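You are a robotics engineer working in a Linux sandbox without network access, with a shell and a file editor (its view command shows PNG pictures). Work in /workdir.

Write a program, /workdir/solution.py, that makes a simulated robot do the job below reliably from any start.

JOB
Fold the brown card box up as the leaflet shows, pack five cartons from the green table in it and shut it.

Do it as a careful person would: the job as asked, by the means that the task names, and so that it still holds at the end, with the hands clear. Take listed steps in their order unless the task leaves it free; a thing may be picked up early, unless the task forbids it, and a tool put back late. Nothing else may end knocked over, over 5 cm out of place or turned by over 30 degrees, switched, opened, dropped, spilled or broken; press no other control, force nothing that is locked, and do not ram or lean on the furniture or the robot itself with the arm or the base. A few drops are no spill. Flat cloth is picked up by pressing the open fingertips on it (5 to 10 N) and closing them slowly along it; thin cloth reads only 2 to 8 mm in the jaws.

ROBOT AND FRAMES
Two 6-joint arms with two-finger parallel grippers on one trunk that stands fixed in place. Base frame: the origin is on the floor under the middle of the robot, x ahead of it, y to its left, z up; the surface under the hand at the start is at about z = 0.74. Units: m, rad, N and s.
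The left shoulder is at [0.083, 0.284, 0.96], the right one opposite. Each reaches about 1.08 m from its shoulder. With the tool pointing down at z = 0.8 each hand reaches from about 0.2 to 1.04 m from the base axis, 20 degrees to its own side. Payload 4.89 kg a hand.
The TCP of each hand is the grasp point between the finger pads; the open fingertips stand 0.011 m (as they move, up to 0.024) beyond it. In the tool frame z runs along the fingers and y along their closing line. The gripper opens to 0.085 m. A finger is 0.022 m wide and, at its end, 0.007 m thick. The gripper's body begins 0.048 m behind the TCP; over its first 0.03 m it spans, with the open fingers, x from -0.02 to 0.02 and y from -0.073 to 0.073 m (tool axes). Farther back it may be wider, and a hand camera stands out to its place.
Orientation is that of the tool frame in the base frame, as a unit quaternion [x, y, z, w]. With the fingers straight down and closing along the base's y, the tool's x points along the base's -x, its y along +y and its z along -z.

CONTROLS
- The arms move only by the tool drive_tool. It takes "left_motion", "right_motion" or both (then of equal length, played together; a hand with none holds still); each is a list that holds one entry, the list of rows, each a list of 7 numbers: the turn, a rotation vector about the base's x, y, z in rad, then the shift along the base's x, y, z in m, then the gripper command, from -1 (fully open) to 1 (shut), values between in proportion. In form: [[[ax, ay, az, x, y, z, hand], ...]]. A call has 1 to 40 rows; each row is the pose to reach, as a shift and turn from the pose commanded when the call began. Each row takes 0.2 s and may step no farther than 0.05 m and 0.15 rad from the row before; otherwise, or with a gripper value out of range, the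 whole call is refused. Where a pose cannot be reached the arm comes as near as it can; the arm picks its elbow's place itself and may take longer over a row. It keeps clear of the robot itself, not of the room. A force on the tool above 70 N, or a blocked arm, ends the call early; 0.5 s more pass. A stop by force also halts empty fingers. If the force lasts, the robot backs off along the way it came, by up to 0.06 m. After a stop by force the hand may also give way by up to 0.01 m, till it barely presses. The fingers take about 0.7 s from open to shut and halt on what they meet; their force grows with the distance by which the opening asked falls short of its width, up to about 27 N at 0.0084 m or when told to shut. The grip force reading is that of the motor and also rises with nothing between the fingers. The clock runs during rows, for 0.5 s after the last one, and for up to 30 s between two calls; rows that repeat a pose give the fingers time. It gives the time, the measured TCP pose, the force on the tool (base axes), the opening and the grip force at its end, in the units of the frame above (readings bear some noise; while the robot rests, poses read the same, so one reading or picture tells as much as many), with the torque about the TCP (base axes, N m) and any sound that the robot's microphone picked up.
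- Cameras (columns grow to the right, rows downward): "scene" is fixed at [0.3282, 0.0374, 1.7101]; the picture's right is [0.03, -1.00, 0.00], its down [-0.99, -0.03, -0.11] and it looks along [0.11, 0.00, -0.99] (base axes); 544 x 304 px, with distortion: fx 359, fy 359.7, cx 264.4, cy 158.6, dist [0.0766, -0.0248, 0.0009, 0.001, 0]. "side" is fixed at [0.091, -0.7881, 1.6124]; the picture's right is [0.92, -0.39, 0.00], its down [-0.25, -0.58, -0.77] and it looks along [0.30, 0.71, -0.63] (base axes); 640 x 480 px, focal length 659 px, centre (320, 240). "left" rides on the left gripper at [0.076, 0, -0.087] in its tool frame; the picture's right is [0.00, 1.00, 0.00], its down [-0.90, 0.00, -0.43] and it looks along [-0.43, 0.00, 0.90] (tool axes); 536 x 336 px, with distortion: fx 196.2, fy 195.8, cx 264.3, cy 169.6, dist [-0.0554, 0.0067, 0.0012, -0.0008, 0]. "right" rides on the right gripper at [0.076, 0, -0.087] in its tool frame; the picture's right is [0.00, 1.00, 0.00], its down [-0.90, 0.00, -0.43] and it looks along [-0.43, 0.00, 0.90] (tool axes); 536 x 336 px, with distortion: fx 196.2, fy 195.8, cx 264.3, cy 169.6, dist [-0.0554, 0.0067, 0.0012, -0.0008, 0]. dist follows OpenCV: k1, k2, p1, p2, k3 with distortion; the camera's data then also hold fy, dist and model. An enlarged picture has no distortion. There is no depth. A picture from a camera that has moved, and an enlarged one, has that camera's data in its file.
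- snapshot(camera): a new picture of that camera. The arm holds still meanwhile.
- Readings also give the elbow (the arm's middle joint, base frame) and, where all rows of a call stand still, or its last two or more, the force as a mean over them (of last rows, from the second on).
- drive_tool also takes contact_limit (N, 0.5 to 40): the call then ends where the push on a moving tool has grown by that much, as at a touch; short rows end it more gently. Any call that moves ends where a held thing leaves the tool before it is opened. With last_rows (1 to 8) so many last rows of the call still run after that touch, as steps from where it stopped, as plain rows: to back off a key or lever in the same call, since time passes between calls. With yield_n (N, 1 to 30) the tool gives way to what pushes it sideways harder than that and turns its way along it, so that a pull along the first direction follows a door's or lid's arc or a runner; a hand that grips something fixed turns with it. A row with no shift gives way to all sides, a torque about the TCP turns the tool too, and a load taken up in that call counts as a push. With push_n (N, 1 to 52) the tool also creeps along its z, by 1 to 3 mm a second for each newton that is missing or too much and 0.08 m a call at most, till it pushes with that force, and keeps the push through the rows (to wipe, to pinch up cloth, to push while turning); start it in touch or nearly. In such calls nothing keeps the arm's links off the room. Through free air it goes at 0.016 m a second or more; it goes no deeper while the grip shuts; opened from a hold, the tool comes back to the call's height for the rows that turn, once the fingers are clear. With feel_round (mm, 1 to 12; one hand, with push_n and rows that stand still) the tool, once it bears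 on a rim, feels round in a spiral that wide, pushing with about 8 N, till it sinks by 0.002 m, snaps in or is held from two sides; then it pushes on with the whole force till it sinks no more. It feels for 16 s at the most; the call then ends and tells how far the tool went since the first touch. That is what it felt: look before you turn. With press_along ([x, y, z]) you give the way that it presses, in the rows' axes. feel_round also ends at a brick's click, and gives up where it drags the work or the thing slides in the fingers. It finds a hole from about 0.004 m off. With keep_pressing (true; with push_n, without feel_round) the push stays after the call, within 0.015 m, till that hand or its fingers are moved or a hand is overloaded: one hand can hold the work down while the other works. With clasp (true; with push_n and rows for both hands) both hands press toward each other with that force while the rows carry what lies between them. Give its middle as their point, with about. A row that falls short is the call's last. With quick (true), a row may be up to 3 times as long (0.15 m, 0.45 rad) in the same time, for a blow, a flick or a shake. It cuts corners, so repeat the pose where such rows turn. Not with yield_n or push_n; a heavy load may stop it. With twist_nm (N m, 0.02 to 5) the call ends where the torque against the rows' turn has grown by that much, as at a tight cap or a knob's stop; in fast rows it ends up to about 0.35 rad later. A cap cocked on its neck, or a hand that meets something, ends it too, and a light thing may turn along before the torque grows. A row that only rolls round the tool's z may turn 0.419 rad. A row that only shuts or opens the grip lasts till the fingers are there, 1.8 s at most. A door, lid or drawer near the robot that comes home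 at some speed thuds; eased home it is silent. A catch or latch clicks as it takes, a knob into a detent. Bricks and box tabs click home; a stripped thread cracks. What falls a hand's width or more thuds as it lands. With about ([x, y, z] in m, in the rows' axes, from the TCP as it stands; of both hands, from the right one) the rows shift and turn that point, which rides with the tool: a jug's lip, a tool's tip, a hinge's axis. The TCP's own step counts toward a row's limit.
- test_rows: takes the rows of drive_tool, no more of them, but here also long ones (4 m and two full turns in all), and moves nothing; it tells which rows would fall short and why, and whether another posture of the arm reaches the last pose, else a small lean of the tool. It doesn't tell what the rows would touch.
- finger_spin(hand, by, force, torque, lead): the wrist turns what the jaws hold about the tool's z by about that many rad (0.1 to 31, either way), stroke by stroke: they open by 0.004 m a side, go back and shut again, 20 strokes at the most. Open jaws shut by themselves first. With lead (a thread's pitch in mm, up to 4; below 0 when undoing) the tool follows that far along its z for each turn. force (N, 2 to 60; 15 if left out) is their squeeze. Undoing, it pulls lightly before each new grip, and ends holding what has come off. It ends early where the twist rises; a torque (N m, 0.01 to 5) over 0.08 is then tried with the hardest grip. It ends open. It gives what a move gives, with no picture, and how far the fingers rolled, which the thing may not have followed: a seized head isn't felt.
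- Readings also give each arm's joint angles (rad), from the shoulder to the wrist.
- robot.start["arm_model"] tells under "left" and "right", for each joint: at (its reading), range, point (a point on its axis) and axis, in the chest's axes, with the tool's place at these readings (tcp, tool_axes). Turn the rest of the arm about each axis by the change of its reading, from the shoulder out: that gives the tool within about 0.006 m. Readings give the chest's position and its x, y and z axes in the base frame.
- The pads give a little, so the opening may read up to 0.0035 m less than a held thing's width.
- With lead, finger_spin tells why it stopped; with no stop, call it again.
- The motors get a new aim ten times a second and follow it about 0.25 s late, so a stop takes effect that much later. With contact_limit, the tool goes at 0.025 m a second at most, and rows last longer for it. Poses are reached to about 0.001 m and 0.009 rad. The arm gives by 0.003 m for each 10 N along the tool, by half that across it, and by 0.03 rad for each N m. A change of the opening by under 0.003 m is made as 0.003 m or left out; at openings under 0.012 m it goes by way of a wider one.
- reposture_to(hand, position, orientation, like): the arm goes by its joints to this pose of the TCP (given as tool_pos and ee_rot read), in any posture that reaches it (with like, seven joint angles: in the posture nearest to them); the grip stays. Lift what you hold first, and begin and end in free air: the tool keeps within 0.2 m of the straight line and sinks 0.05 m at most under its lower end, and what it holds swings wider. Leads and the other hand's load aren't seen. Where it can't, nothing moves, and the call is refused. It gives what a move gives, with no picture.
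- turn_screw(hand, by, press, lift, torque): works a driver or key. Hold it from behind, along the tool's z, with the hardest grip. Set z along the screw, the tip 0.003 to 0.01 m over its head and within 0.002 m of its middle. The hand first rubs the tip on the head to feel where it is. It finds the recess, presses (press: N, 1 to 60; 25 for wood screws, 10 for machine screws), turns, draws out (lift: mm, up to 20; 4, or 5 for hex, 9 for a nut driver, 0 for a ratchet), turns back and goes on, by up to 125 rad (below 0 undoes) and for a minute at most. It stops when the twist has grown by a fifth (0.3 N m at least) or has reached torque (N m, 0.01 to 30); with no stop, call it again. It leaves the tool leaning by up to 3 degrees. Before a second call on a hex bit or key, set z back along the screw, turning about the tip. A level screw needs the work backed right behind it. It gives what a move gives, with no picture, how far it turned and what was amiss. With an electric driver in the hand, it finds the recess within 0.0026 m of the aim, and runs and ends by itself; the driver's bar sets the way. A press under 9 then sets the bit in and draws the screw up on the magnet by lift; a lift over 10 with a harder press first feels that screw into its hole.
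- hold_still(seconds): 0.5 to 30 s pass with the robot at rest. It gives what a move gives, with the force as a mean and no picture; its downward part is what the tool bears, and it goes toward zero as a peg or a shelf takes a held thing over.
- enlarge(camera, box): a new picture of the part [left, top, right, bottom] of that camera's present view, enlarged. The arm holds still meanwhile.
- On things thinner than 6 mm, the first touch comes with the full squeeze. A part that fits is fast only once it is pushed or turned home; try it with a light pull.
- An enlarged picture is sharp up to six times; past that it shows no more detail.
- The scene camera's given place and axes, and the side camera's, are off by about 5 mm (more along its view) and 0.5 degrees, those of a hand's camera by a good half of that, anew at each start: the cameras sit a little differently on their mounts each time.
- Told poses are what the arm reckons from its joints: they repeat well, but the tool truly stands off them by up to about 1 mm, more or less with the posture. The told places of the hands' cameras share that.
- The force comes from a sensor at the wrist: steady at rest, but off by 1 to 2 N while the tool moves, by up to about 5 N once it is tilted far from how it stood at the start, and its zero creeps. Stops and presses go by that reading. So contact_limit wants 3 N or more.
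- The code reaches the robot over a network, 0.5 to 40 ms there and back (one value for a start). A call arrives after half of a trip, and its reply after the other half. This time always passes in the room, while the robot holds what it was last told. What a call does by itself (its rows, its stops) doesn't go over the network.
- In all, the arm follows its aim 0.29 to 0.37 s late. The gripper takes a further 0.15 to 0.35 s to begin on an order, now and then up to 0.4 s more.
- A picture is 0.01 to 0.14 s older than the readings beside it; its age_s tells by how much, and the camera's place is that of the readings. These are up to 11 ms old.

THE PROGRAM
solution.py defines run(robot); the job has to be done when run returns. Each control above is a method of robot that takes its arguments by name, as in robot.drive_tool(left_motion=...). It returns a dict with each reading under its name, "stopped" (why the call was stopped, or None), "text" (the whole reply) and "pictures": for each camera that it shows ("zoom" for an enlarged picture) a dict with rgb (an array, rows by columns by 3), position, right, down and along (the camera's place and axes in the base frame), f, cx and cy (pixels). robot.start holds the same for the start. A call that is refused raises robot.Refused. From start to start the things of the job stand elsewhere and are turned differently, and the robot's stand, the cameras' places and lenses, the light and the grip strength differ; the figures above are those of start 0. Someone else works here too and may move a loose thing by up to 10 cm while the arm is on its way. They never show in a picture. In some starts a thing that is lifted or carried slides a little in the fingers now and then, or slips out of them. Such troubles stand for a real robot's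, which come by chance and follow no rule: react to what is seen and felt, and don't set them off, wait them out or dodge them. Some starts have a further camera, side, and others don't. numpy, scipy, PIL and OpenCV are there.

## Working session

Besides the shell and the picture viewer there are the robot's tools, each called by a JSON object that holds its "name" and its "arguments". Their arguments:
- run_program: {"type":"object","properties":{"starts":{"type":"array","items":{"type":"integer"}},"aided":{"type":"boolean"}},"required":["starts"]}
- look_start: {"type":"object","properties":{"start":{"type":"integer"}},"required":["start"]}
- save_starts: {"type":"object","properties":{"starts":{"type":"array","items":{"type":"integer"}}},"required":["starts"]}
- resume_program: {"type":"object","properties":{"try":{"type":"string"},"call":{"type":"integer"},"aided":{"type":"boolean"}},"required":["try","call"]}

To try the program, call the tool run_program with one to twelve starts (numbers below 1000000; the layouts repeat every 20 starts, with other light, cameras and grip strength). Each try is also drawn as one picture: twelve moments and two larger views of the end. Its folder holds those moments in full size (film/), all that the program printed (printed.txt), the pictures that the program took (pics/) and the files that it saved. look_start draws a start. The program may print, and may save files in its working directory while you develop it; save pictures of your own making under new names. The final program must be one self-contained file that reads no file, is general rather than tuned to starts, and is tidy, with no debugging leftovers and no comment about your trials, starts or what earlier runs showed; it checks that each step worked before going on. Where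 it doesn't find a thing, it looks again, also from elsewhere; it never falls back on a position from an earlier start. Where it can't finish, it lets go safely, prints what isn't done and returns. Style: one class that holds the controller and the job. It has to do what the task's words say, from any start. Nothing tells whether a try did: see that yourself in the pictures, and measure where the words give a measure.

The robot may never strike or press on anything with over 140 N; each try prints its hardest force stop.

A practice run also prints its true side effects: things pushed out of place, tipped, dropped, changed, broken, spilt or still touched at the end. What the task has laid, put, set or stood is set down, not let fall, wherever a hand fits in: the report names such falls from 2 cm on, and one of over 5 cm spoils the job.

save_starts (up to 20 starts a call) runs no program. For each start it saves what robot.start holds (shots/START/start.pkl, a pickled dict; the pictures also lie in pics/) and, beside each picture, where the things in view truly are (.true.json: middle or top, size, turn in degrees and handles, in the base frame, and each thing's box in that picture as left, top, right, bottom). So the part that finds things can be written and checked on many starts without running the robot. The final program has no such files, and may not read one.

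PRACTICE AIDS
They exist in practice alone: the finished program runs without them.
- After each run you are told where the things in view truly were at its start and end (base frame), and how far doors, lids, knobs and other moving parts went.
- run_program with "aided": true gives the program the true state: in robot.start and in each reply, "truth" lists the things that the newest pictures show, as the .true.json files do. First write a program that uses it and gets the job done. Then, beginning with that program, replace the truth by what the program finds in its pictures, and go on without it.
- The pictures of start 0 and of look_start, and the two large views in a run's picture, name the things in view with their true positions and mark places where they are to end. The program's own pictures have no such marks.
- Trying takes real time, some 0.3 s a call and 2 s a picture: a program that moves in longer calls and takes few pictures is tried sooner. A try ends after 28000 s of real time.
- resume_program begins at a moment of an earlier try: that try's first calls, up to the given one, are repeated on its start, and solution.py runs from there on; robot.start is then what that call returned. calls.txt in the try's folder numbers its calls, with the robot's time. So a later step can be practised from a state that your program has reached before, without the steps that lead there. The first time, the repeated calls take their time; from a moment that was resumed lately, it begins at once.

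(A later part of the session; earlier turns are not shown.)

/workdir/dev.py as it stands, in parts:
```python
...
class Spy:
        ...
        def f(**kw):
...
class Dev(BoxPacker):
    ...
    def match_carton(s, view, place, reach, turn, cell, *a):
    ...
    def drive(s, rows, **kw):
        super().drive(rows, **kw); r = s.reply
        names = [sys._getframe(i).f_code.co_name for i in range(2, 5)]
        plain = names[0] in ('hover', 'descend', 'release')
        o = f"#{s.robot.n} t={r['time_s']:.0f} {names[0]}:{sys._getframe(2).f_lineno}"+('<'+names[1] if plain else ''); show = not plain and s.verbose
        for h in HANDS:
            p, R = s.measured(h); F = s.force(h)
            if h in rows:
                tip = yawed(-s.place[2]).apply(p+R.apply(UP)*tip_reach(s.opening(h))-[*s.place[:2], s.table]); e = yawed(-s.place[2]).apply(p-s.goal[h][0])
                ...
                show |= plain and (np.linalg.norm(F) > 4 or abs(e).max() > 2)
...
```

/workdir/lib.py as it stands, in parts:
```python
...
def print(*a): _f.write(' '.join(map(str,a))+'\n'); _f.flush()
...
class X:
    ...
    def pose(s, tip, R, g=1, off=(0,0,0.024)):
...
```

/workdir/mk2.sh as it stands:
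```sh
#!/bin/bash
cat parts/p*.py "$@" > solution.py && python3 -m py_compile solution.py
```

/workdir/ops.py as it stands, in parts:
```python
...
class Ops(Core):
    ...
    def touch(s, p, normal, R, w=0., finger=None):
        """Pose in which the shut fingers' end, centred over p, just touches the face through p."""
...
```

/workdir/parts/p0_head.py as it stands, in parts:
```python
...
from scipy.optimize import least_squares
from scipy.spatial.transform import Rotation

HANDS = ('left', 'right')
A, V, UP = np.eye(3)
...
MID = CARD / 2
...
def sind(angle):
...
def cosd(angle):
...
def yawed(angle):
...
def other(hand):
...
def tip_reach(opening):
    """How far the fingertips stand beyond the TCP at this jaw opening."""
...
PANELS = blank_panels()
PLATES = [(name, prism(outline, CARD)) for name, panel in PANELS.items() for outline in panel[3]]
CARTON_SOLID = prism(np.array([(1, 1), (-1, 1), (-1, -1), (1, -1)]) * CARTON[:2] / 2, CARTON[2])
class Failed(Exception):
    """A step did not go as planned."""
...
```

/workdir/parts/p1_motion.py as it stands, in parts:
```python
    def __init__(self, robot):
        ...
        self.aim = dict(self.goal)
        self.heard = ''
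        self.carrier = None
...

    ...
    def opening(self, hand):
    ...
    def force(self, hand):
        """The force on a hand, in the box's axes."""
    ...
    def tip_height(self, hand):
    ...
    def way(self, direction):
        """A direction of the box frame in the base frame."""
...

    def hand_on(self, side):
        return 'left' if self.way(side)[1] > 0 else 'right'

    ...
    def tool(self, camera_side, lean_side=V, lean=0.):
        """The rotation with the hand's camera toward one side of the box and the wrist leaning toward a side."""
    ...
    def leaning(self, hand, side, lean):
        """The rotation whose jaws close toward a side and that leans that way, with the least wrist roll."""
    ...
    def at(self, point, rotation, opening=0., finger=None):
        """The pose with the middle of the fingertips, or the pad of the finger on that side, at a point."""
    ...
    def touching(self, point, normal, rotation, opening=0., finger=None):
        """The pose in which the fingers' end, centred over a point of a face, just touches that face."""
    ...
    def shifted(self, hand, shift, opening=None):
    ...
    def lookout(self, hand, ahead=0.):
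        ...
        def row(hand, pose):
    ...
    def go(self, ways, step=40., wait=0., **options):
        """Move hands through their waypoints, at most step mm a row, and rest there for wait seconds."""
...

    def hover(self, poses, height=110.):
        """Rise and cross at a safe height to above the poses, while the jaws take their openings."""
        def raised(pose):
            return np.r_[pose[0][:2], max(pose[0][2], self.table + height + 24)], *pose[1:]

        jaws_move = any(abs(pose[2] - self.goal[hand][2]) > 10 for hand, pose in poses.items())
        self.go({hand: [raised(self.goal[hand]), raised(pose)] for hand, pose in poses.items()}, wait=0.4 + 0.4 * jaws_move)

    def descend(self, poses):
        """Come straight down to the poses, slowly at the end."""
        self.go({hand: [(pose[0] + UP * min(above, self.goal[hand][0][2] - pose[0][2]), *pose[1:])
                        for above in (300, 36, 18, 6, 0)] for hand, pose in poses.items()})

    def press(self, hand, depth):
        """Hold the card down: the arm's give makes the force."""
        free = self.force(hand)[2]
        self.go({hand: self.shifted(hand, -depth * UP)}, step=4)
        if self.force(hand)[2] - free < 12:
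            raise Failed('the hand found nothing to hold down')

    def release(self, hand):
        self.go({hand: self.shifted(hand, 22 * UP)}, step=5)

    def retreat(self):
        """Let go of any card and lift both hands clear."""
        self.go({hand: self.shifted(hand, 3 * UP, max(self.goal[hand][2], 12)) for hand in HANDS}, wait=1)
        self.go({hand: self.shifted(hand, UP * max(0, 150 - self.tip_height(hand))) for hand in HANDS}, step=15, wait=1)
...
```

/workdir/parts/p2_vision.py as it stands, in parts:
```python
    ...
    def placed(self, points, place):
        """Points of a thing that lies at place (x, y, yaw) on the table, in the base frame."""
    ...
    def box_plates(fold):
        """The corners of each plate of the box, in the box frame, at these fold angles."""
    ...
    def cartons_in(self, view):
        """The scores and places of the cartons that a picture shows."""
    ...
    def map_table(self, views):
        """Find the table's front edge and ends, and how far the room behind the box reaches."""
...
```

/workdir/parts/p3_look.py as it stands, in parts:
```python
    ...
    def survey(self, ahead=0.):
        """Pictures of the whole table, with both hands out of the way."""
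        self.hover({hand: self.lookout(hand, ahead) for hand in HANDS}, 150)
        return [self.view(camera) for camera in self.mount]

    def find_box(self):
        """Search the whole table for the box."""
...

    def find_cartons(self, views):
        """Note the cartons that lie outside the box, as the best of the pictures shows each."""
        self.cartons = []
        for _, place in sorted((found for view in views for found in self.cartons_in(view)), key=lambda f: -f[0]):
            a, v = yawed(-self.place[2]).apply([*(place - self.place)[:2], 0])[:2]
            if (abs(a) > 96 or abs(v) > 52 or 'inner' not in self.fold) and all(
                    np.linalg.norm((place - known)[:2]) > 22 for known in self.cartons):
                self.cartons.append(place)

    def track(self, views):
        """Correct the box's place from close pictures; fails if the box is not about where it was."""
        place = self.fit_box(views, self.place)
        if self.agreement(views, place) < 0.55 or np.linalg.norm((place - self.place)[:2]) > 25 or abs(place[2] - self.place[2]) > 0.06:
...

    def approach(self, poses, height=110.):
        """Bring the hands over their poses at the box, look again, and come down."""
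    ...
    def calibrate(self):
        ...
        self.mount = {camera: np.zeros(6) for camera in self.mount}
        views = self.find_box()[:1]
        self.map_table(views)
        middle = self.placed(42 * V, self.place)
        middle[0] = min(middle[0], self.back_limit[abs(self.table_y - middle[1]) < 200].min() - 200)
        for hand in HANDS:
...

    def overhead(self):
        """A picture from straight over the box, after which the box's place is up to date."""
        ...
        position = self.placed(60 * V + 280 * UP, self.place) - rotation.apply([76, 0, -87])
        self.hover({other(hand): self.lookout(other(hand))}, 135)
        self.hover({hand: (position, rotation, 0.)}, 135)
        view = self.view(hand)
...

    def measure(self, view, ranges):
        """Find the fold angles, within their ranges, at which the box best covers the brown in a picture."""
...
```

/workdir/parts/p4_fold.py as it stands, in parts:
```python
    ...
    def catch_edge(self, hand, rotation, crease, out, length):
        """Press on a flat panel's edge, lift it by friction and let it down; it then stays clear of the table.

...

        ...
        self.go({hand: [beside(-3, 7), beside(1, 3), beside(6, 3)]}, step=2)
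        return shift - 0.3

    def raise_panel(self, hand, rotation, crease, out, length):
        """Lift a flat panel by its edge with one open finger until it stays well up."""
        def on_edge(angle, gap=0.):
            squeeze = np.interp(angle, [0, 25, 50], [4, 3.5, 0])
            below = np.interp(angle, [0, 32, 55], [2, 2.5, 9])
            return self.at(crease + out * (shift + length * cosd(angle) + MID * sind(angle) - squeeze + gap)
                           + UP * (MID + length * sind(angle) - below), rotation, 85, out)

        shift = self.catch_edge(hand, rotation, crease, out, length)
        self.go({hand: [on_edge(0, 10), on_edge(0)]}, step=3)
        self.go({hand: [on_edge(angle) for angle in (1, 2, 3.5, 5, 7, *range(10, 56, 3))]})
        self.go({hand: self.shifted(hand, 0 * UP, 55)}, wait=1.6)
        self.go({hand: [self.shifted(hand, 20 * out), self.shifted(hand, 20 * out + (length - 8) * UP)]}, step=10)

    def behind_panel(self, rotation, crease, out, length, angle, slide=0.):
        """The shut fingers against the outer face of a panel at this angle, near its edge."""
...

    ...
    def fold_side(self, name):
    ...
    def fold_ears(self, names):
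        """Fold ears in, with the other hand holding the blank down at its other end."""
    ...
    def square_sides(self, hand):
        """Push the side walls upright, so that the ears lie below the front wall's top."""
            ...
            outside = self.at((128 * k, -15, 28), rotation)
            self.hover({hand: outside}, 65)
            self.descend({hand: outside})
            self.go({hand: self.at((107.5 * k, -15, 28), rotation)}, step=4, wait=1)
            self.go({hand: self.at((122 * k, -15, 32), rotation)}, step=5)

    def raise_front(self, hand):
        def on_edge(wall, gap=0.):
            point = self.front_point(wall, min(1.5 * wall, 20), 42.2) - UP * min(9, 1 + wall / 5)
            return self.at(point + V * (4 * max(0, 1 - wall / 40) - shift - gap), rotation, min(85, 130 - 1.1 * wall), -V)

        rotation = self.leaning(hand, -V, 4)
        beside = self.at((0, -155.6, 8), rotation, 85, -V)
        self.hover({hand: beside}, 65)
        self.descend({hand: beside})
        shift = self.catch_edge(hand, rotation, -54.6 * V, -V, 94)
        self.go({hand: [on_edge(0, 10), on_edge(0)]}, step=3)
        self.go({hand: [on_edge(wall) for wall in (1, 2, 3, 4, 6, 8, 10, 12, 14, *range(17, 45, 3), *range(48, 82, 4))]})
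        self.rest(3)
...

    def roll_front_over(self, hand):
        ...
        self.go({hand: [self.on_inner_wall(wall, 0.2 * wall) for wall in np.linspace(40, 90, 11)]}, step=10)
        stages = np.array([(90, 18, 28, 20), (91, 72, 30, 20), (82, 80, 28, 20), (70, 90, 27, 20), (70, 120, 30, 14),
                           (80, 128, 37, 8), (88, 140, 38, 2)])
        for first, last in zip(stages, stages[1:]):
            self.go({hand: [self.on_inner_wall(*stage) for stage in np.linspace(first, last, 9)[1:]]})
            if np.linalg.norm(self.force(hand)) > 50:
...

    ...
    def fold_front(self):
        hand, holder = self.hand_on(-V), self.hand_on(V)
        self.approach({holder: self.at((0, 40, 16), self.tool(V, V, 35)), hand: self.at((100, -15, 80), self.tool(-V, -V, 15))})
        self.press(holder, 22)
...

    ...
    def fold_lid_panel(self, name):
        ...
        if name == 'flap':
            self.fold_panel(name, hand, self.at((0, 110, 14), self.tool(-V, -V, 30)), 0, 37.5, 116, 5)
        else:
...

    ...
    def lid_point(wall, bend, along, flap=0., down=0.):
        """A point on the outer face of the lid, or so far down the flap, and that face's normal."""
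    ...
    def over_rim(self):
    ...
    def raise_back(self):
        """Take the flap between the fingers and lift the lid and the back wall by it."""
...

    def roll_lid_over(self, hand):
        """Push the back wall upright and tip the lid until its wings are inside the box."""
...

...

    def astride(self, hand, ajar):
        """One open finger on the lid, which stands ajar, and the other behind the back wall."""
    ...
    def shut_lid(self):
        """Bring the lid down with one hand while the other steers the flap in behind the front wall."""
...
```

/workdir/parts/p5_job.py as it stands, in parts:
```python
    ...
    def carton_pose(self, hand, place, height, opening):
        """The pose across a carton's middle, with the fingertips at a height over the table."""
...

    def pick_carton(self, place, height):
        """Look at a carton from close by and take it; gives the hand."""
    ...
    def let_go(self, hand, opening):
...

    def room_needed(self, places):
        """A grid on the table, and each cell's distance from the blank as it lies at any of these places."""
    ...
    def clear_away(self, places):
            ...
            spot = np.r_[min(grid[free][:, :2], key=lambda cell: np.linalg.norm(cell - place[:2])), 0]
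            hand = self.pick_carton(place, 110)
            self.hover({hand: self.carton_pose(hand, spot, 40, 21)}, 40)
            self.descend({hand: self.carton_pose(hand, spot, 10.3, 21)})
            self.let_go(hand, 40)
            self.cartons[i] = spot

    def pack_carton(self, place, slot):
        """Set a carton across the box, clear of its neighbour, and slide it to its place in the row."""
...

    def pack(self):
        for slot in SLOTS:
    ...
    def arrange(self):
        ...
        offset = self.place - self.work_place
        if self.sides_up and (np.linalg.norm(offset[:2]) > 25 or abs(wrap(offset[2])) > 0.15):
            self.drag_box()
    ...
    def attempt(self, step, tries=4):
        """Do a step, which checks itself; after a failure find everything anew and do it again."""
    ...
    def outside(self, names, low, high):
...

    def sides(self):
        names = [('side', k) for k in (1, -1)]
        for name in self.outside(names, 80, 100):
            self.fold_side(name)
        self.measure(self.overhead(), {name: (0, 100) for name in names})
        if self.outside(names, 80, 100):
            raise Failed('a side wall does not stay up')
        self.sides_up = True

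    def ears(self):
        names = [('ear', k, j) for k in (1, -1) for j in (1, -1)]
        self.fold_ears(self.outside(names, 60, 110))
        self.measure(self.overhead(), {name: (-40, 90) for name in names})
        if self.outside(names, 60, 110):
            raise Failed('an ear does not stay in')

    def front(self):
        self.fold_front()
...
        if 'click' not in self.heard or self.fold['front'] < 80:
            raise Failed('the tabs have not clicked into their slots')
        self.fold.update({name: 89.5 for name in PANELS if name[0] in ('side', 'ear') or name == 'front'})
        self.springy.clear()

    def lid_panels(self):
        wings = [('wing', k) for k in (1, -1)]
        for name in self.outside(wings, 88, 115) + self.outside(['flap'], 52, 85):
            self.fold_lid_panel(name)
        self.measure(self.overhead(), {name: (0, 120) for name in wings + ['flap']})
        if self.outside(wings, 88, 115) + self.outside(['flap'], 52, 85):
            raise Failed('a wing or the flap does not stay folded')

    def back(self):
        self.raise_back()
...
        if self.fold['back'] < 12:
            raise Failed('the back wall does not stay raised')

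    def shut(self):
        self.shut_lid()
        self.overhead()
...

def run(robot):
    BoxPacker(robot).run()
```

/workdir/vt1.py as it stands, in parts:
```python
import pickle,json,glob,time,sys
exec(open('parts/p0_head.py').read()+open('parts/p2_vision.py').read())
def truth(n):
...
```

View /workdir/m1.png

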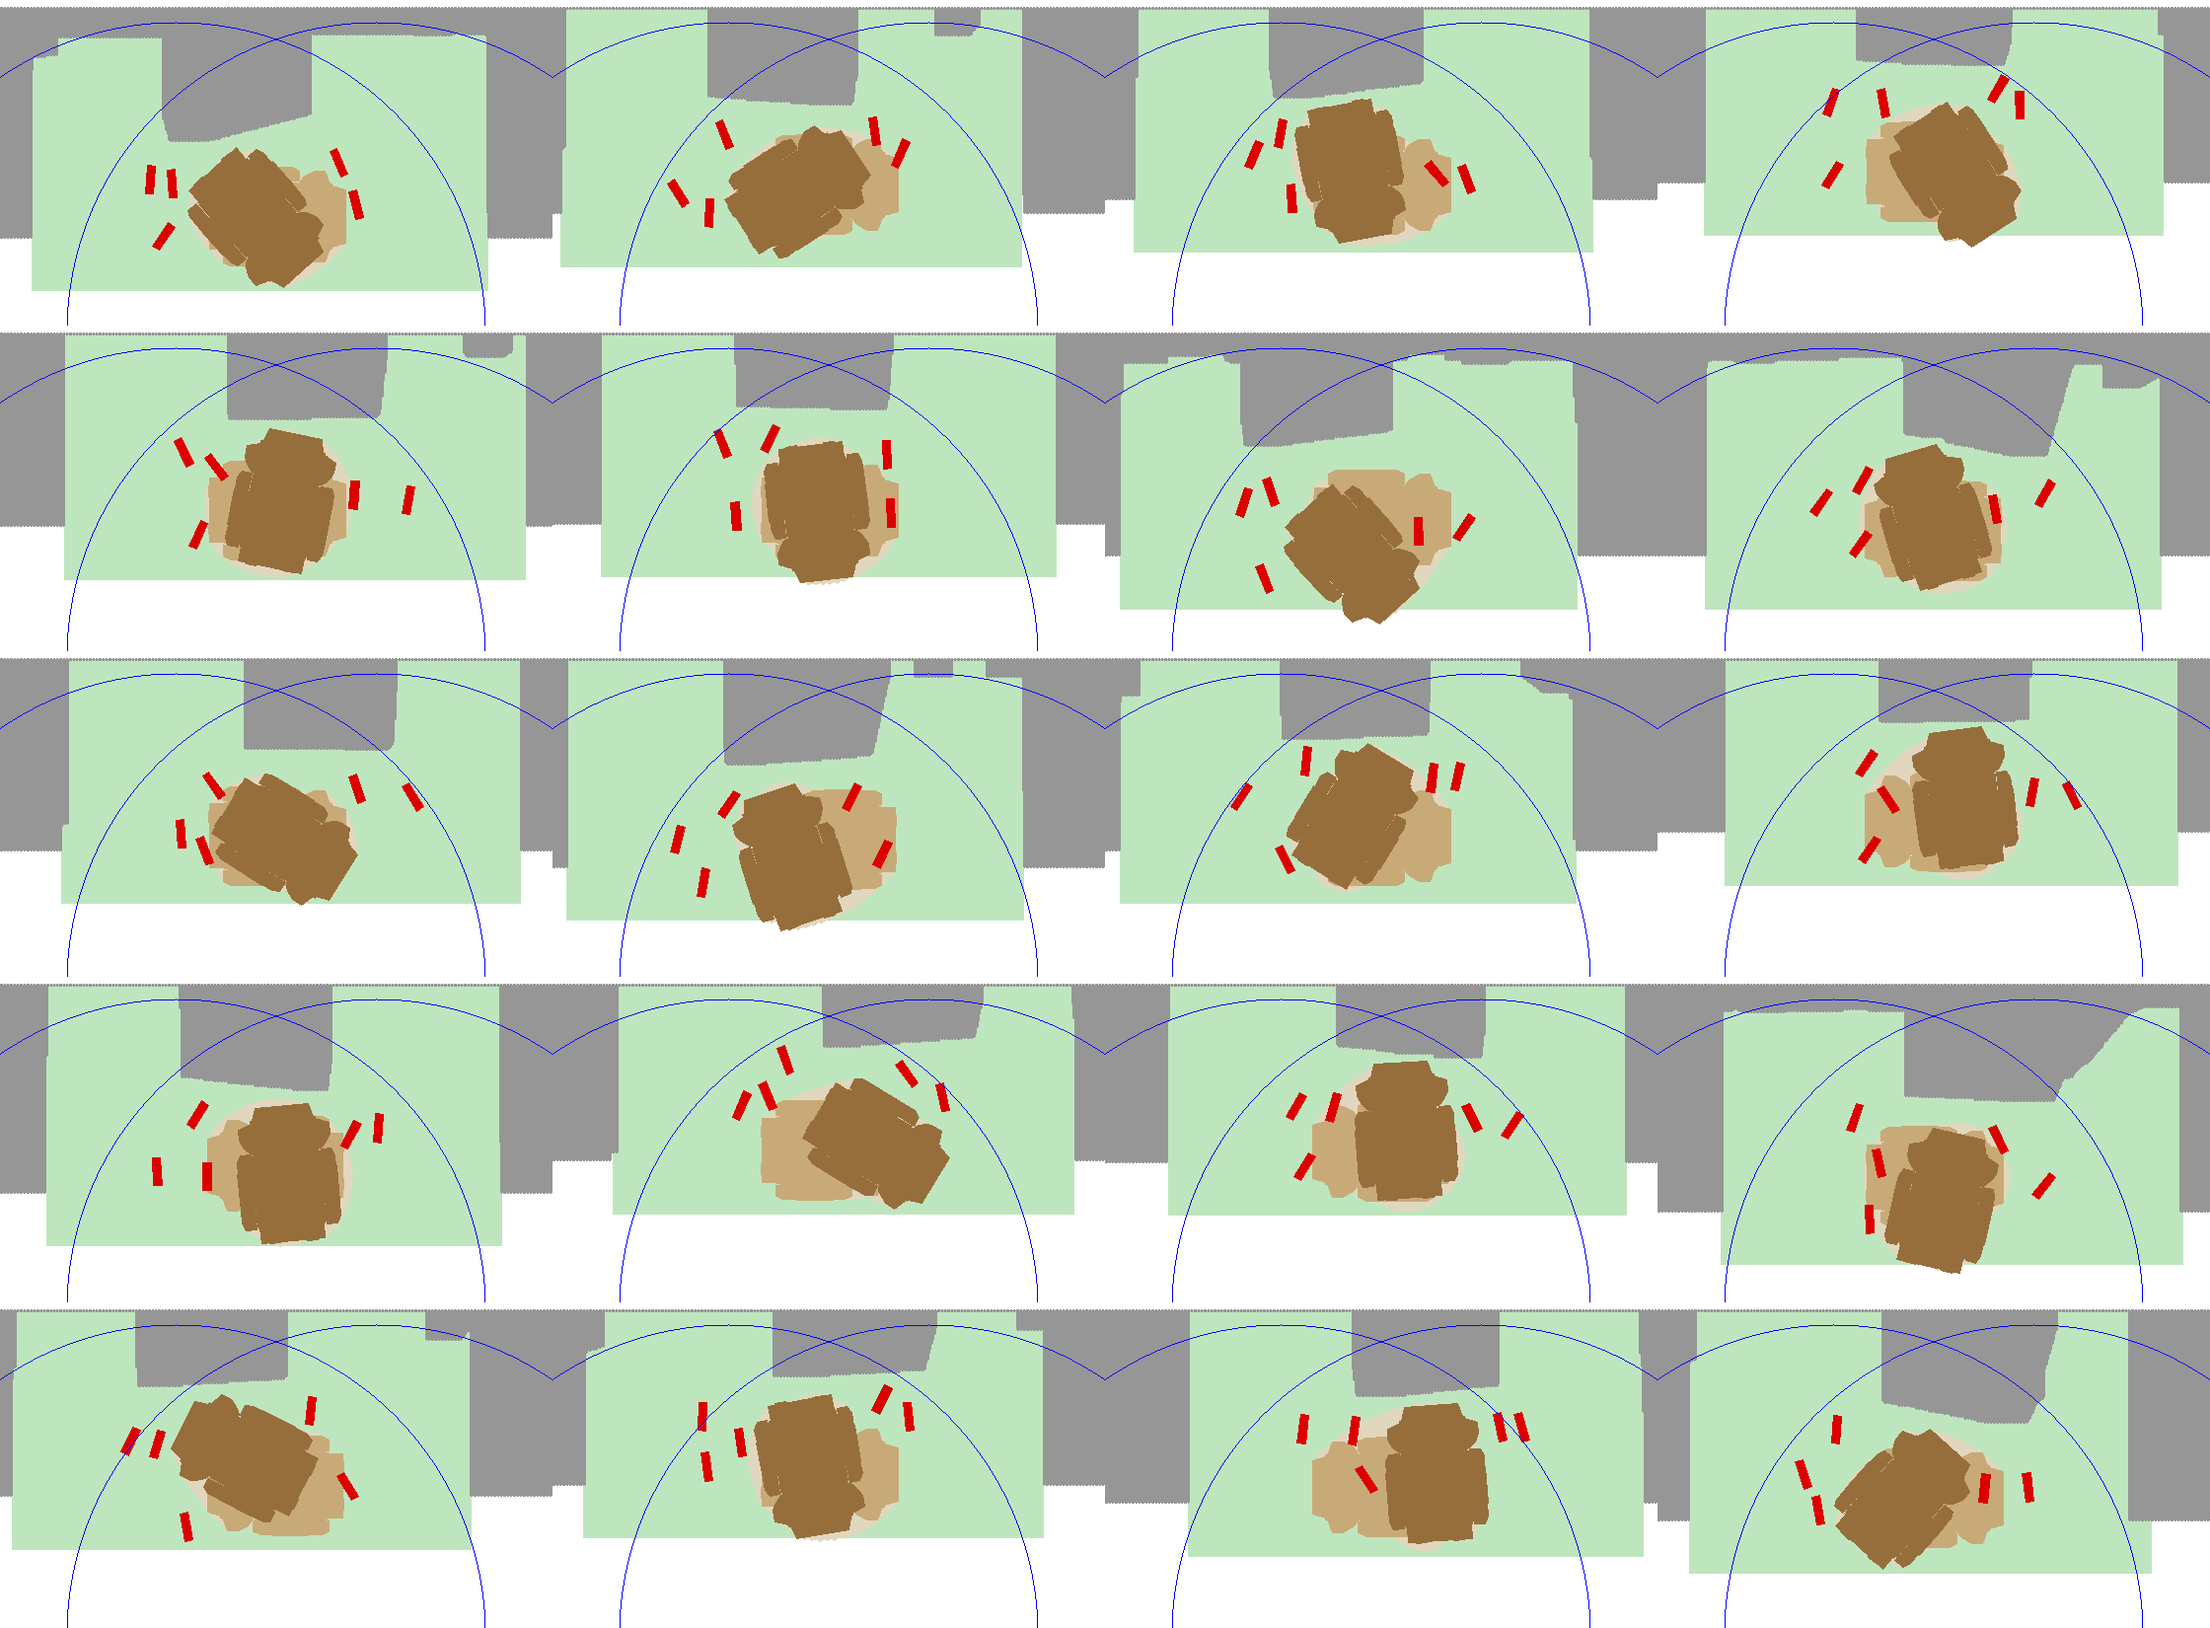

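```bash
cd /workdir && python3 - <<'EOF'
def sub(p, pairs):
    s=open(p).read()
    for a,b in pairs:
        if isinstance(a,tuple): a=s[s.index(a[0]):s.index(a[1])]
        assert s.count(a)==1,(p,a,s.count(a)); s=s.replace(a,b)
    open(p,'w').write(s)
open('ed.py','w').write('''def sub(p, pairs):
    s=open(p).read()
    for a,b in pairs:
        if isinstance(a,tuple): a=s[s.index(a[0]):s.index(a[1]) if a[1] else len(s)]
        assert s.count(a)==1,(p,a,s.count(a)); s=s.replace(a,b)
    open(p,'w').write(s)
''')
sub('parts/p0_head.py',[("PLATES = [(name","SIDES, EARS, WINGS = ([name for name in PANELS if name[0] == kind] for kind in ('side', 'ear', 'wing'))\nPLATES = [(name")])
sub('parts/p1_motion.py',[
("    def hand_on(self, side):",'''    def in_box_frame(self, place):
        """Where a place (x, y, yaw) on the table lies as seen from the box."""
        return np.r_[yawed(-self.place[2]).apply([*(place - self.place)[:2], 0])[:2], place[2] - self.place[2]]

    def hand_on(self, side):'''),
(("    def hover(","    def release("),'''    def hover(self, poses, height=110.):
        """Rise, cross at a height that clears the box, and stop above the poses with the jaws set."""
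        def raised(pose):
            return np.r_[pose[0][:2], max(pose[0][2], self.table + height + tip_reach(0))], *pose[1:]

        height = max(height, np.vstack(self.box_plates(self.fold))[:, 2].max() + 22)
        jaws_move = any(abs(pose[2] - self.goal[hand][2]) > 10 for hand, pose in poses.items())
        self.go({hand: [raised(self.goal[hand]), raised(pose)] for hand, pose in poses.items()}, wait=0.4 + 0.4 * jaws_move)

    def descend(self, poses):
        """Come straight down to the poses; fails at a touch."""
        self.go({hand: [(np.r_[pose[0][:2], self.goal[hand][0][2]], *pose[1:]), pose] for hand, pose in poses.items()},
                step=10, contact_limit=8)
        if self.reply['stopped']:
            raise Failed('a hand met something on its way down')

    def press(self, hand, depth):
        """Hold the card down: the arm's give makes the force, and its sideways part is taken off again."""
        free = self.force(hand)
        self.go({hand: self.shifted(hand, -depth * UP)}, step=4)
        push = self.force(hand) - free
        if push[2] < 12:
            raise Failed('the hand found nothing to hold down')
        self.go({hand: self.shifted(hand, push * [0.3, 0.3, 0])})

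'''),
])
sub('parts/p4_fold.py',[
("        return shift - 0.3\n","        return shift - 0.3\n"),
(("    def raise_panel(","    def behind_panel("),'''    def raise_panel(self, hand, rotation, crease, out, length):
        """Lift a flat panel by its edge with one open finger until it stays well up."""
        def on_edge(angle, gap=0.):
            squeeze = np.interp(angle, [0, 25, 50], [4, 3.5, 0])
            below = np.interp(angle, [0, 32, 70], [2, 2.5, 7])
            return self.at(crease + out * (shift + length * cosd(angle) + MID * sind(angle) - squeeze + gap)
                           + UP * (MID + length * sind(angle) - below), rotation, 85, out)

        shift = self.catch_edge(hand, rotation, crease, out, length)
        self.go({hand: [on_edge(0, 10), on_edge(0)]}, step=3)
        self.go({hand: [on_edge(angle) for angle in (1, 2, 3.5, 5, 7, *range(10, 71, 3))]}, wait=1.6)
        self.go({hand: [on_edge(60), on_edge(50), on_edge(40, 2), on_edge(35, 14)]}, step=4)
        self.go({hand: self.shifted(hand, length * UP)}, step=15)

'''),
("            self.hover({hand: outside}, 65)\n            self.descend({hand: outside})\n            self.go({hand: self.at((107.5",
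 "            self.hover({hand: outside}, 95)\n            self.descend({hand: outside})\n            self.go({hand: self.at((108"),
('''        beside = self.at((0, -155.6, 8), rotation, 85, -V)
        self.hover({hand: beside}, 65)
        self.descend({hand: beside})
        shift = self.catch_edge(hand, rotation, -54.6 * V, -V, 94)
''','''        shift = self.catch_edge(hand, rotation, -54.6 * V, -V, 94)
        self.place = self.place - self.way(shift * V)
'''),
("V * (4 * max(0, 1 - wall / 40) - shift - gap)","V * (4 * max(0, 1 - wall / 40) - gap)"),
('''        stages = np.array([(90, 18, 28, 20), (91, 72, 30, 20), (82, 80, 28, 20), (70, 90, 27, 20), (70, 120, 30, 14),
                           (80, 128, 37, 8), (88, 140, 38, 2)])
''','''        stages = np.array([(90, 18, 28, 20), (91, 72, 30, 20), (90, 105, 33, 14), (88, 140, 38, 2)])
'''),
("np.linspace(first, last, 9)[1:]","np.linspace(first, last, 11)[1:]"),
(("        self.approach({holder: self.at((0, 40, 16)","        self.heard = ''"),'''        flat = self.fold.get('front', 0) < 20
        start = self.at((0, -155.6, 8), self.leaning(hand, -V, 4), 85, -V) if flat else self.at((0, -90, 120), self.tool(-V, -V, 15))
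        self.approach({holder: self.at((0, 40, 16), self.tool(V, V, 35)), hand: start})
        self.press(holder, 22)
        self.springy |= {'front', 'top', 'inner'}
        if flat:
            self.raise_front(hand)
        self.square_sides(hand)
'''),
("self.at((0, 110, 14), self.tool(-V, -V, 30)), 0, 37.5","self.at((0, 108, 14), self.tool(-V, -V, 32)), 0, 37.5"),
(("    def roll_lid_over(","    def astride("),'''    def behind_lid(self, hand, wall):
        """The shut fingers behind the lid, with the back wall at an angle."""
        rotation = self.leaning(hand, V, 35)
        if wall >= 70:
            return self.touching(*self.lid_point(wall, 9.5, np.interp(wall, [72, 85], [74, 66])), rotation)
        shaft, across = V * sind(35) + UP * cosd(35), V * cosd(35) - UP * sind(35)
        return self.at(self.lid_point(wall, 5 + wall / 20, 98.9)[0] - 22 * shaft + 12.8 * across, rotation)

    def push_back_up(self, hand):
        """Push the back wall upright by the lid, with the other hand holding the front wall down."""
        rest = int(self.fold['back']) - 6
        position, rotation, _ = self.behind_lid(hand, rest)
        self.approach({other(hand): self.over_rim(), hand: (position + self.way(20 * V), rotation, 0.)})
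        self.press(other(hand), 18)
        self.go({hand: [self.behind_lid(hand, wall) for wall in (*range(rest, 69, 4), *np.linspace(72, 85, 6))]})

    def stand_back_up(self):
        """Crease the back wall all the way; by itself it then stays about half up."""
        hand = self.hand_on(V)
        self.push_back_up(hand)
        self.go({hand: self.behind_lid(hand, 88)})
        self.rest(4)
        self.fold['back'] = 45
        self.go({hand: [self.behind_lid(hand, wall) for wall in (84, 80, 76, 72, *range(68, 37, -5))]})
        self.go({hand: self.shifted(hand, 25 * V)}, step=15)
        self.release(other(hand))

    def roll_lid_over(self, hand):
        """Tip the lid over the upright back wall until its wings are inside the box."""
        def on_lid(wall, bend, along, opening):
            return self.touching(*self.lid_point(wall, bend, along), self.leaning(hand, V, 35), opening, -V)

        self.push_back_up(hand)
        self.go({hand: [on_lid(85, 10, 66, opening) for opening in np.linspace(0, 68, 12)]}, wait=0.6)
        self.go({hand: [on_lid(92, bend, 66, 68) for bend in np.linspace(12, 47, 17)]})
        self.release(other(hand))
        self.go({other(hand): self.shifted(other(hand), (0, -45, 10))})
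        self.go({hand: [on_lid(91, 54, 64, 68), self.astride(hand, 30), self.astride(hand, 28)]}, step=3)

'''),
])
sub('parts/p3_look.py',[
(("    def find_cartons(","    def track("),'''    def find_cartons(self, views):
        """Note the cartons that lie outside the box, as the best of the pictures shows each."""
        def spine(place):
            return self.placed(np.outer([-30, -15, 0, 15, 30], A), place)

        self.cartons = []
        for _, place in sorted((found for view in views for found in self.cartons_in(view)), key=lambda f: -f[0]):
            inside = 'inner' in self.fold and all(abs(self.in_box_frame(place)[:2]) < (96, 52))
            if not inside and all(cdist(spine(place), spine(known)).min() > 17 for known in self.cartons):
                self.cartons.append(place)

'''),
("        self.hover({other(hand): self.lookout(other(hand))}, 135)\n        self.hover({hand: (position, rotation, 0.)}, 135)","        self.hover({other(hand): self.lookout(other(hand))})\n        self.hover({hand: (position, rotation, 0.)})"),
("for hand in HANDS}, 150)\n        return [self.view","for hand in HANDS})\n        return [self.view"),
("        views = self.find_box()[:1]\n        self.map_table(views)\n","        views = self.find_box()\n        self.map_table(views)\n        views = views[:1]\n"),
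])
sub('parts/p0_head.py',[("from scipy.spatial.transform","from scipy.spatial.distance import cdist\nfrom scipy.spatial.transform")])
sub('parts/p5_job.py',[
(("    def pick_carton(","    def room_needed("),'''    def look_at_carton(self, hand, place):
        """The place of a carton as the hand sees it from close by."""
        score, place = self.match_carton(self.view(hand), place, 18, 14, 1)
        if score < 0.5:
            raise Failed('the carton has moved')
        return place

    def grip_carton(self, hand, place, height, opening):
        self.descend({hand: self.carton_pose(hand, place, height, opening)})
        self.go({hand: self.carton_pose(hand, place, height, 21)}, wait=1)
        if not 21.8 < self.opening(hand) < 25.5:
            raise Failed('the fingers missed the carton')
        self.carrier = hand

    def pick_carton(self, place):
        """Take a carton from the table; gives the hand."""
        hand = 'left' if place[1] > 0 else 'right'
        self.hover({hand: self.carton_pose(hand, place, 70, 46), other(hand): self.lookout(other(hand))})
        self.go({hand: self.carton_pose(hand, place, 70, 46)})
        self.grip_carton(hand, self.look_at_carton(hand, place), 10, 46)
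        return hand

    def set_down(self, hand, pose, opening):
        """Lower the carton till it stands, let go and rise."""
        self.go({hand: pose}, step=4, contact_limit=4)
        self.carrier = None
        self.go({hand: self.shifted(hand, 0 * UP, opening)}, wait=0.8)
        self.go({hand: self.shifted(hand, 60 * UP)}, step=15)

'''),
('''            hand = self.pick_carton(place, 110)
            self.hover({hand: self.carton_pose(hand, spot, 40, 21)}, 40)
            self.descend({hand: self.carton_pose(hand, spot, 10.3, 21)})
            self.let_go(hand, 40)
''','''            hand = self.pick_carton(place)
            self.hover({hand: self.carton_pose(hand, spot, 40, 21)}, 40)
            self.set_down(hand, self.carton_pose(hand, spot, 10, 21), 40)
'''),
(("    def pack_carton(","    def pack(self)"),'''    def across_box(self, a, v=4.):
        """The place of a carton that lies across the box."""
        return np.r_[self.placed(np.array([a, v, 0]), self.place)[:2], self.place[2] + np.pi / 2]

    def pack_carton(self, place, slot):
        """Carry a carton low round the lid, set it in clear of its neighbour and slide it to its place in the row."""
        def over(a, v, height):
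            return self.carton_pose(hand, self.across_box(a, v), height, 21)

        hand = self.pick_carton(place)
        a, v, _ = self.in_box_frame(place)
        end = np.copysign(160, a)
        route = [over(end, min(v, 240), 40), over(end, 4, 66)] if v > 60 else [over(slot[0], -130, 66)] if v < -170 else []
        route.insert(0, self.shifted(hand, (30 if route else 56) * UP))
        self.go({hand: route + [over(slot[0], 4, 66)]}, step=25, wait=0.4)
        try:
            self.track([self.view(hand)])
            self.descend({hand: over(slot[0], 4, 15)})
        except Failed:
            if self.opening(hand) > 21.8:
                self.go({hand: [self.shifted(hand, UP * (66 - self.tip_height(hand)))] + route[::-1]}, step=25)
                self.set_down(hand, self.carton_pose(hand, place, 10, 21), 40)
            raise
        self.go({hand: over(slot[1], 4, 15)}, step=4)
        self.set_down(hand, over(slot[1], 4, 12.8), 26)
        self.packed.append(slot)
        self.look_at_carton(hand, self.across_box(slot[1]))

'''),
("        self.hover({other(hand): self.lookout(other(hand))}, 135)\n        self.approach({hand: self.at((97 * k, 0, 24), rotation, 24)}, 135)","        self.hover({other(hand): self.lookout(other(hand))})\n        self.approach({hand: self.at((97 * k, 0, 24), rotation, 24)})"),
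("            self.map_table(views)\n",""),
("if self.sides_up and (","if not self.outside(SIDES, 80, 100) and ("),
(("    def sides(self)","def run(robot)"),'''    def sides(self):
        for name in self.outside(SIDES, 80, 100):
            self.fold_side(name)
        self.measure(self.overhead(), dict.fromkeys(SIDES, (0, 100)))
        if self.outside(SIDES, 80, 100):
            raise Failed('a side wall does not stay up')

    def ears(self):
        self.fold_ears(self.outside(EARS, 60, 110))
        self.measure(self.overhead(), dict.fromkeys(EARS, (-40, 90)))
        if self.outside(EARS, 60, 110):
            raise Failed('an ear does not stay in')

    def front(self):
        self.fold_front()
        self.measure(self.overhead(), {'front': (0, 90)})
        if 'click' not in self.heard or self.fold['front'] < 80:
            raise Failed('the tabs have not clicked into their slots')
        self.fold.update(dict.fromkeys([*SIDES, *EARS, 'front'], 89.5))
        self.springy.clear()

    def lid_panels(self):
        for name in self.outside(WINGS, 88, 115) + self.outside(['flap'], 52, 85):
            self.fold_lid_panel(name)
        self.measure(self.overhead(), dict.fromkeys([*WINGS, 'flap'], (0, 120)))
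        if self.outside(WINGS, 88, 115) + self.outside(['flap'], 52, 85):
            raise Failed('a wing or the flap does not stay folded')

    def back(self):
        if self.outside(['back'], 12, 90):
            self.raise_back()
            self.measure(self.overhead(), {'back': (0, 50)})
        if not self.outside(['back'], 12, 35):
            self.stand_back_up()
            self.measure(self.overhead(), {'back': (0, 66)})
        if self.outside(['back'], 35, 90):
            raise Failed('the back wall does not stay raised')

    def shut(self):
        self.shut_lid()
        self.overhead()

    def run(self):
        steps = [('find the box and calibrate the cameras', self.calibrate), ('make room', self.arrange),
                 ('fold the side walls up', self.sides), ('bring the box between the arms', self.arrange),
                 ('fold the ears in', self.ears), ('lock the front wall', self.front),
                 ('fold the wings and the flap', self.lid_panels), ('raise the back wall', self.back),
                 ('pack five cartons', self.pack), ('shut the lid', self.shut)]
        for i, (_, step) in enumerate(steps):
            try:
                self.attempt(step)
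            except Failed as failure:
                print(f'Stopped: {failure}. Not done:', '; '.join(name for name, _ in steps[i:]))
                self.retreat()
                break
        else:
            print('The box is folded, packed and shut.')
        self.hover({hand: self.lookout(hand) for hand in HANDS})


'''),
])
EOF
./mk2.sh dev.py && echo ok
```

```text
ok
```

```bash
cd /workdir && python3 - <<'EOF'
from ed import sub
sub('parts/p5_job.py',[("step=4, contact_limit=4)","step=4, contact_limit=6)"),("tries=4","tries=6")])
sub('parts/p4_fold.py',[("        self.heard = ''\n","")])
sub('dev.py',[("tries=4","tries=3"),("plain = names[0] in ('hover', 'descend', 'release')","plain = names[0] in ('hover', 'descend', 'release', 'retreat', 'set_down', 'pick_carton', 'drag_box')")])
EOF
./mk2.sh dev.py && echo ok
```

```text
ok
```

{"name": "run_program", "arguments": {"starts": [13,0], "aided": true}}

```text
start 13: the program ran to its end; ended at 961 s after 376 calls; force stops 0; side effects: none; picture: runs/037_start13/film.png
truly, at the start (base frame, m): brown card box middle [0.568, -0.101, 0.741], turned 149.0 degrees; carton middle [0.682, -0.324, 0.751], turned 13.0 degrees; brown card box inside top [0.567, -0.102, 0.743], turned 149.0 degrees; carton middle [0.748, -0.222, 0.751], turned 35.0 degrees; carton middle [0.788, 0.123, 0.751], turned 20.0 degrees; carton middle [0.658, 0.247, 0.751], turned -24.0 degrees; carton middle [0.686, 0.174, 0.751], turned 23.0 degrees; brown card box left lid wing middle [0.583, -0.287, 0.741], turned to 0.0 degrees (shut 90.0, open 0.0); brown card box inner wall middle [0.634, 0.01, 0.741], turned to -0.0 degrees (shut 90.0, open 0.0); brown card box right front ear middle [0.507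, 0.029, 0.741], turned to -0.0 degrees (shut 90.0, open 0.0); brown card box lid flap middle [0.457, -0.287, 0.741], turned to 0.0 degrees (shut 90.0, open 0.0); brown card box lid middle [0.492, -0.229, 0.741], turned to -0.0 degrees (shut 90.0, open 0.0); brown card box wall top middle [0.621, -0.012, 0.741], turned to -0.0 degrees (shut 90.0, open 0.0); brown card box left back ear middle [0.631, -0.228, 0.741], turned to 0.0 degrees (shut 90.0, open 0.0); brown card box front wall middle [0.608, -0.034, 0.741], turned to -0.0 degrees (shut 90.0, open 0.0); brown card box back wall middle [0.529, -0.167, 0.741], turned to -0.0 degrees (shut 90.0, open 0.0)
truly, at the end (base frame, m): brown card box middle [0.526, 0.041, 0.741], turned -179.0 degrees; carton middle [0.461, 0.038, 0.754], turned 91.0 degrees; brown card box inside top [0.526, 0.039, 0.743], turned -179.0 degrees; carton middle [0.5, 0.039, 0.754], turned 90.0 degrees; carton middle [0.588, 0.037, 0.754], turned -88.0 degrees; carton middle [0.564, 0.039, 0.754], turned -87.0 degrees; carton middle [0.538, 0.038, 0.754], turned -90.0 degrees; brown card box wall top middle [0.525, 0.093, 0.787], turned to 87.0 degrees (shut 90.0, open 0.0); brown card box right front ear middle [0.457, 0.091, 0.764], turned to 89.6 degrees (shut 90.0, open 0.0); brown card box front wall middle [0.525, 0.096, 0.764], turned to 89.3 degrees (shut 90.0, open 0.0); brown card box inner wall middle [0.525, 0.089, 0.765], turned to 92.1 degrees (shut 90.0, open 0.0); brown card box lid flap middle [0.525, 0.084, 0.765], turned to 85.1 degrees (shut 90.0, open 0.0); brown card box left front ear middle [0.593, 0.094, 0.764], turned to 89.6 degrees (shut 90.0, open 0.0)
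truly, parts that move: brown card box left lid wing turns from 90 (shut) to 0 (open) degrees: 0 at the start, 0 to 162 on the way, 95.3 at the end; brown card box inner wall turns from 90 (shut) to 0 (open) degrees: -0 at the start, -0 to 108.2 on the way, 92.1 at the end; brown card box right front ear turns from 90 (shut) to 0 (open) degrees: -0 at the start, -29.2 to 134.1 on the way, 89.6 at the end; brown card box lid flap turns from 90 (shut) to 0 (open) degrees: 0 at the start, 0 to 113.8 on the way, 85.1 at the end; brown card box lid turns from 90 (shut) to 0 (open) degrees: -0 at the start, -0 to 94.5 on the way, 94.5 at the end; brown card box wall top turns from 90 (shut) to 0 (open) degrees: -0 at the start, -0 to 98.9 on the way, 87 at the end; brown card box left back ear turns from 90 (shut) to 0 (open) degrees: 0 at the start, -29.9 to 149.1 on the way, 89.4 at the end; brown card box front wall turns from 90 (shut) to 0 (open) degrees: -0 at the start, -0.1 to 91 on the way, 89.3 at the end
The box is folded, packed and shut.

start 0: the program ran to its end; ended at 902 s after 362 calls; force stops 0; side effects: none; picture: runs/037_start0/film.png
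truly, at the start (base frame, m): brown card box middle [0.433, 0.081, 0.741], turned 132.0 degrees; carton middle [0.502, 0.296, 0.751], turned 4.0 degrees; brown card box inside top [0.432, 0.08, 0.743], turned 132.0 degrees; carton middle [0.443, -0.227, 0.751], turned 14.0 degrees; carton middle [0.562, -0.178, 0.751], turned 23.0 degrees; carton middle [0.353, 0.32, 0.751], turned -34.0 degrees; carton middle [0.514, 0.358, 0.751], turned -4.0 degrees; brown card box right front ear middle [0.413, 0.223, 0.741], turned to -0.0 degrees (shut 90.0, open 0.0); brown card box inner wall middle [0.529, 0.167, 0.741], turned to -0.0 degrees (shut 90.0, open 0.0); brown card box wall top middle [0.51, 0.15, 0.741], turned to -0.0 degrees (shut 90.0, open 0.0); brown card box front wall middle [0.491, 0.133, 0.741], turned to -0.0 degrees (shut 90.0, open 0.0); brown card box right side middle [0.354, 0.17, 0.741], turned to 0.0 degrees (shut 90.0, open 0.0); brown card box left back ear middle [0.456, -0.059, 0.741], turned to 0.0 degrees (shut 90.0, open 0.0); brown card box left side middle [0.513, -0.008, 0.741], turned to 0.0 degrees (shut 90.0, open 0.0); brown card box left lid wing middle [0.393, -0.101, 0.741], turned to 0.0 degrees (shut 90.0, open 0.0); brown card box left front ear middle [0.572, 0.046, 0.741], turned to -0.0 degrees (shut 90.0, open 0.0)
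truly, at the end (base frame, m): brown card box middle [0.396, 0.042, 0.741], turned -180.0 degrees; carton middle [0.331, 0.037, 0.754], turned -89.0 degrees; brown card box inside top [0.396, 0.041, 0.743], turned -180.0 degrees; carton middle [0.369, 0.04, 0.754], turned -89.0 degrees; carton middle [0.432, 0.038, 0.754], turned 92.0 degrees; carton middle [0.457, 0.037, 0.754], turned 90.0 degrees; carton middle [0.408, 0.04, 0.754], turned -86.0 degrees; brown card box lid flap middle [0.397, -0.109, 0.861], turned to 62.5 degrees (shut 90.0, open 0.0); brown card box wall top middle [0.396, 0.094, 0.787], turned to 86.7 degrees (shut 90.0, open 0.0); brown card box lid middle [0.397, -0.079, 0.808], turned to 0.9 degrees (shut 90.0, open 0.0); brown card box front wall middle [0.396, 0.097, 0.764], turned to 89.4 degrees (shut 90.0, open 0.0); brown card box left front ear middle [0.463, 0.094, 0.764], turned to 89.6 degrees (shut 90.0, open 0.0); brown card box left lid wing middle [0.487, -0.069, 0.821], turned to 96.3 degrees (shut 90.0, open 0.0); brown card box inner wall middle [0.396, 0.09, 0.765], turned to 92.3 degrees (shut 90.0, open 0.0); brown card box right front ear middle [0.328, 0.094, 0.764], turned to 89.6 degrees (shut 90.0, open 0.0); brown card box right lid wing middle [0.306, -0.07, 0.821], turned to 95.8 degrees (shut 90.0, open 0.0)
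truly, parts that move: brown card box right front ear turns from 90 (shut) to 0 (open) degrees: -0 at the start, -45.8 to 135.4 on the way, 89.6 at the end; brown card box inner wall turns from 90 (shut) to 0 (open) degrees: -0 at the start, -0 to 108.2 on the way, 92.3 at the end; brown card box wall top turns from 90 (shut) to 0 (open) degrees: -0 at the start, -0 to 98.7 on the way, 86.7 at the end; brown card box front wall turns from 90 (shut) to 0 (open) degrees: -0 at the start, -0.1 to 90.7 on the way, 89.4 at the end; brown card box right side turns from 90 (shut) to 0 (open) degrees: 0 at the start, 0 to 150.8 on the way, 90.1 at the end; brown card box left back ear turns from 90 (shut) to 0 (open) degrees: 0 at the start, -34 to 149.5 on the way, 88.2 at the end; brown card box left side turns from 90 (shut) to 0 (open) degrees: 0 at the start, 0 to 148 on the way, 90.4 at the end; brown card box left lid wing turns from 90 (shut) to 0 (open) degrees: 0 at the start, 0 to 161.7 on the way, 96.3 at the end
Stopped: the carton has moved. Not done: pack five cartons; shut the lid
```

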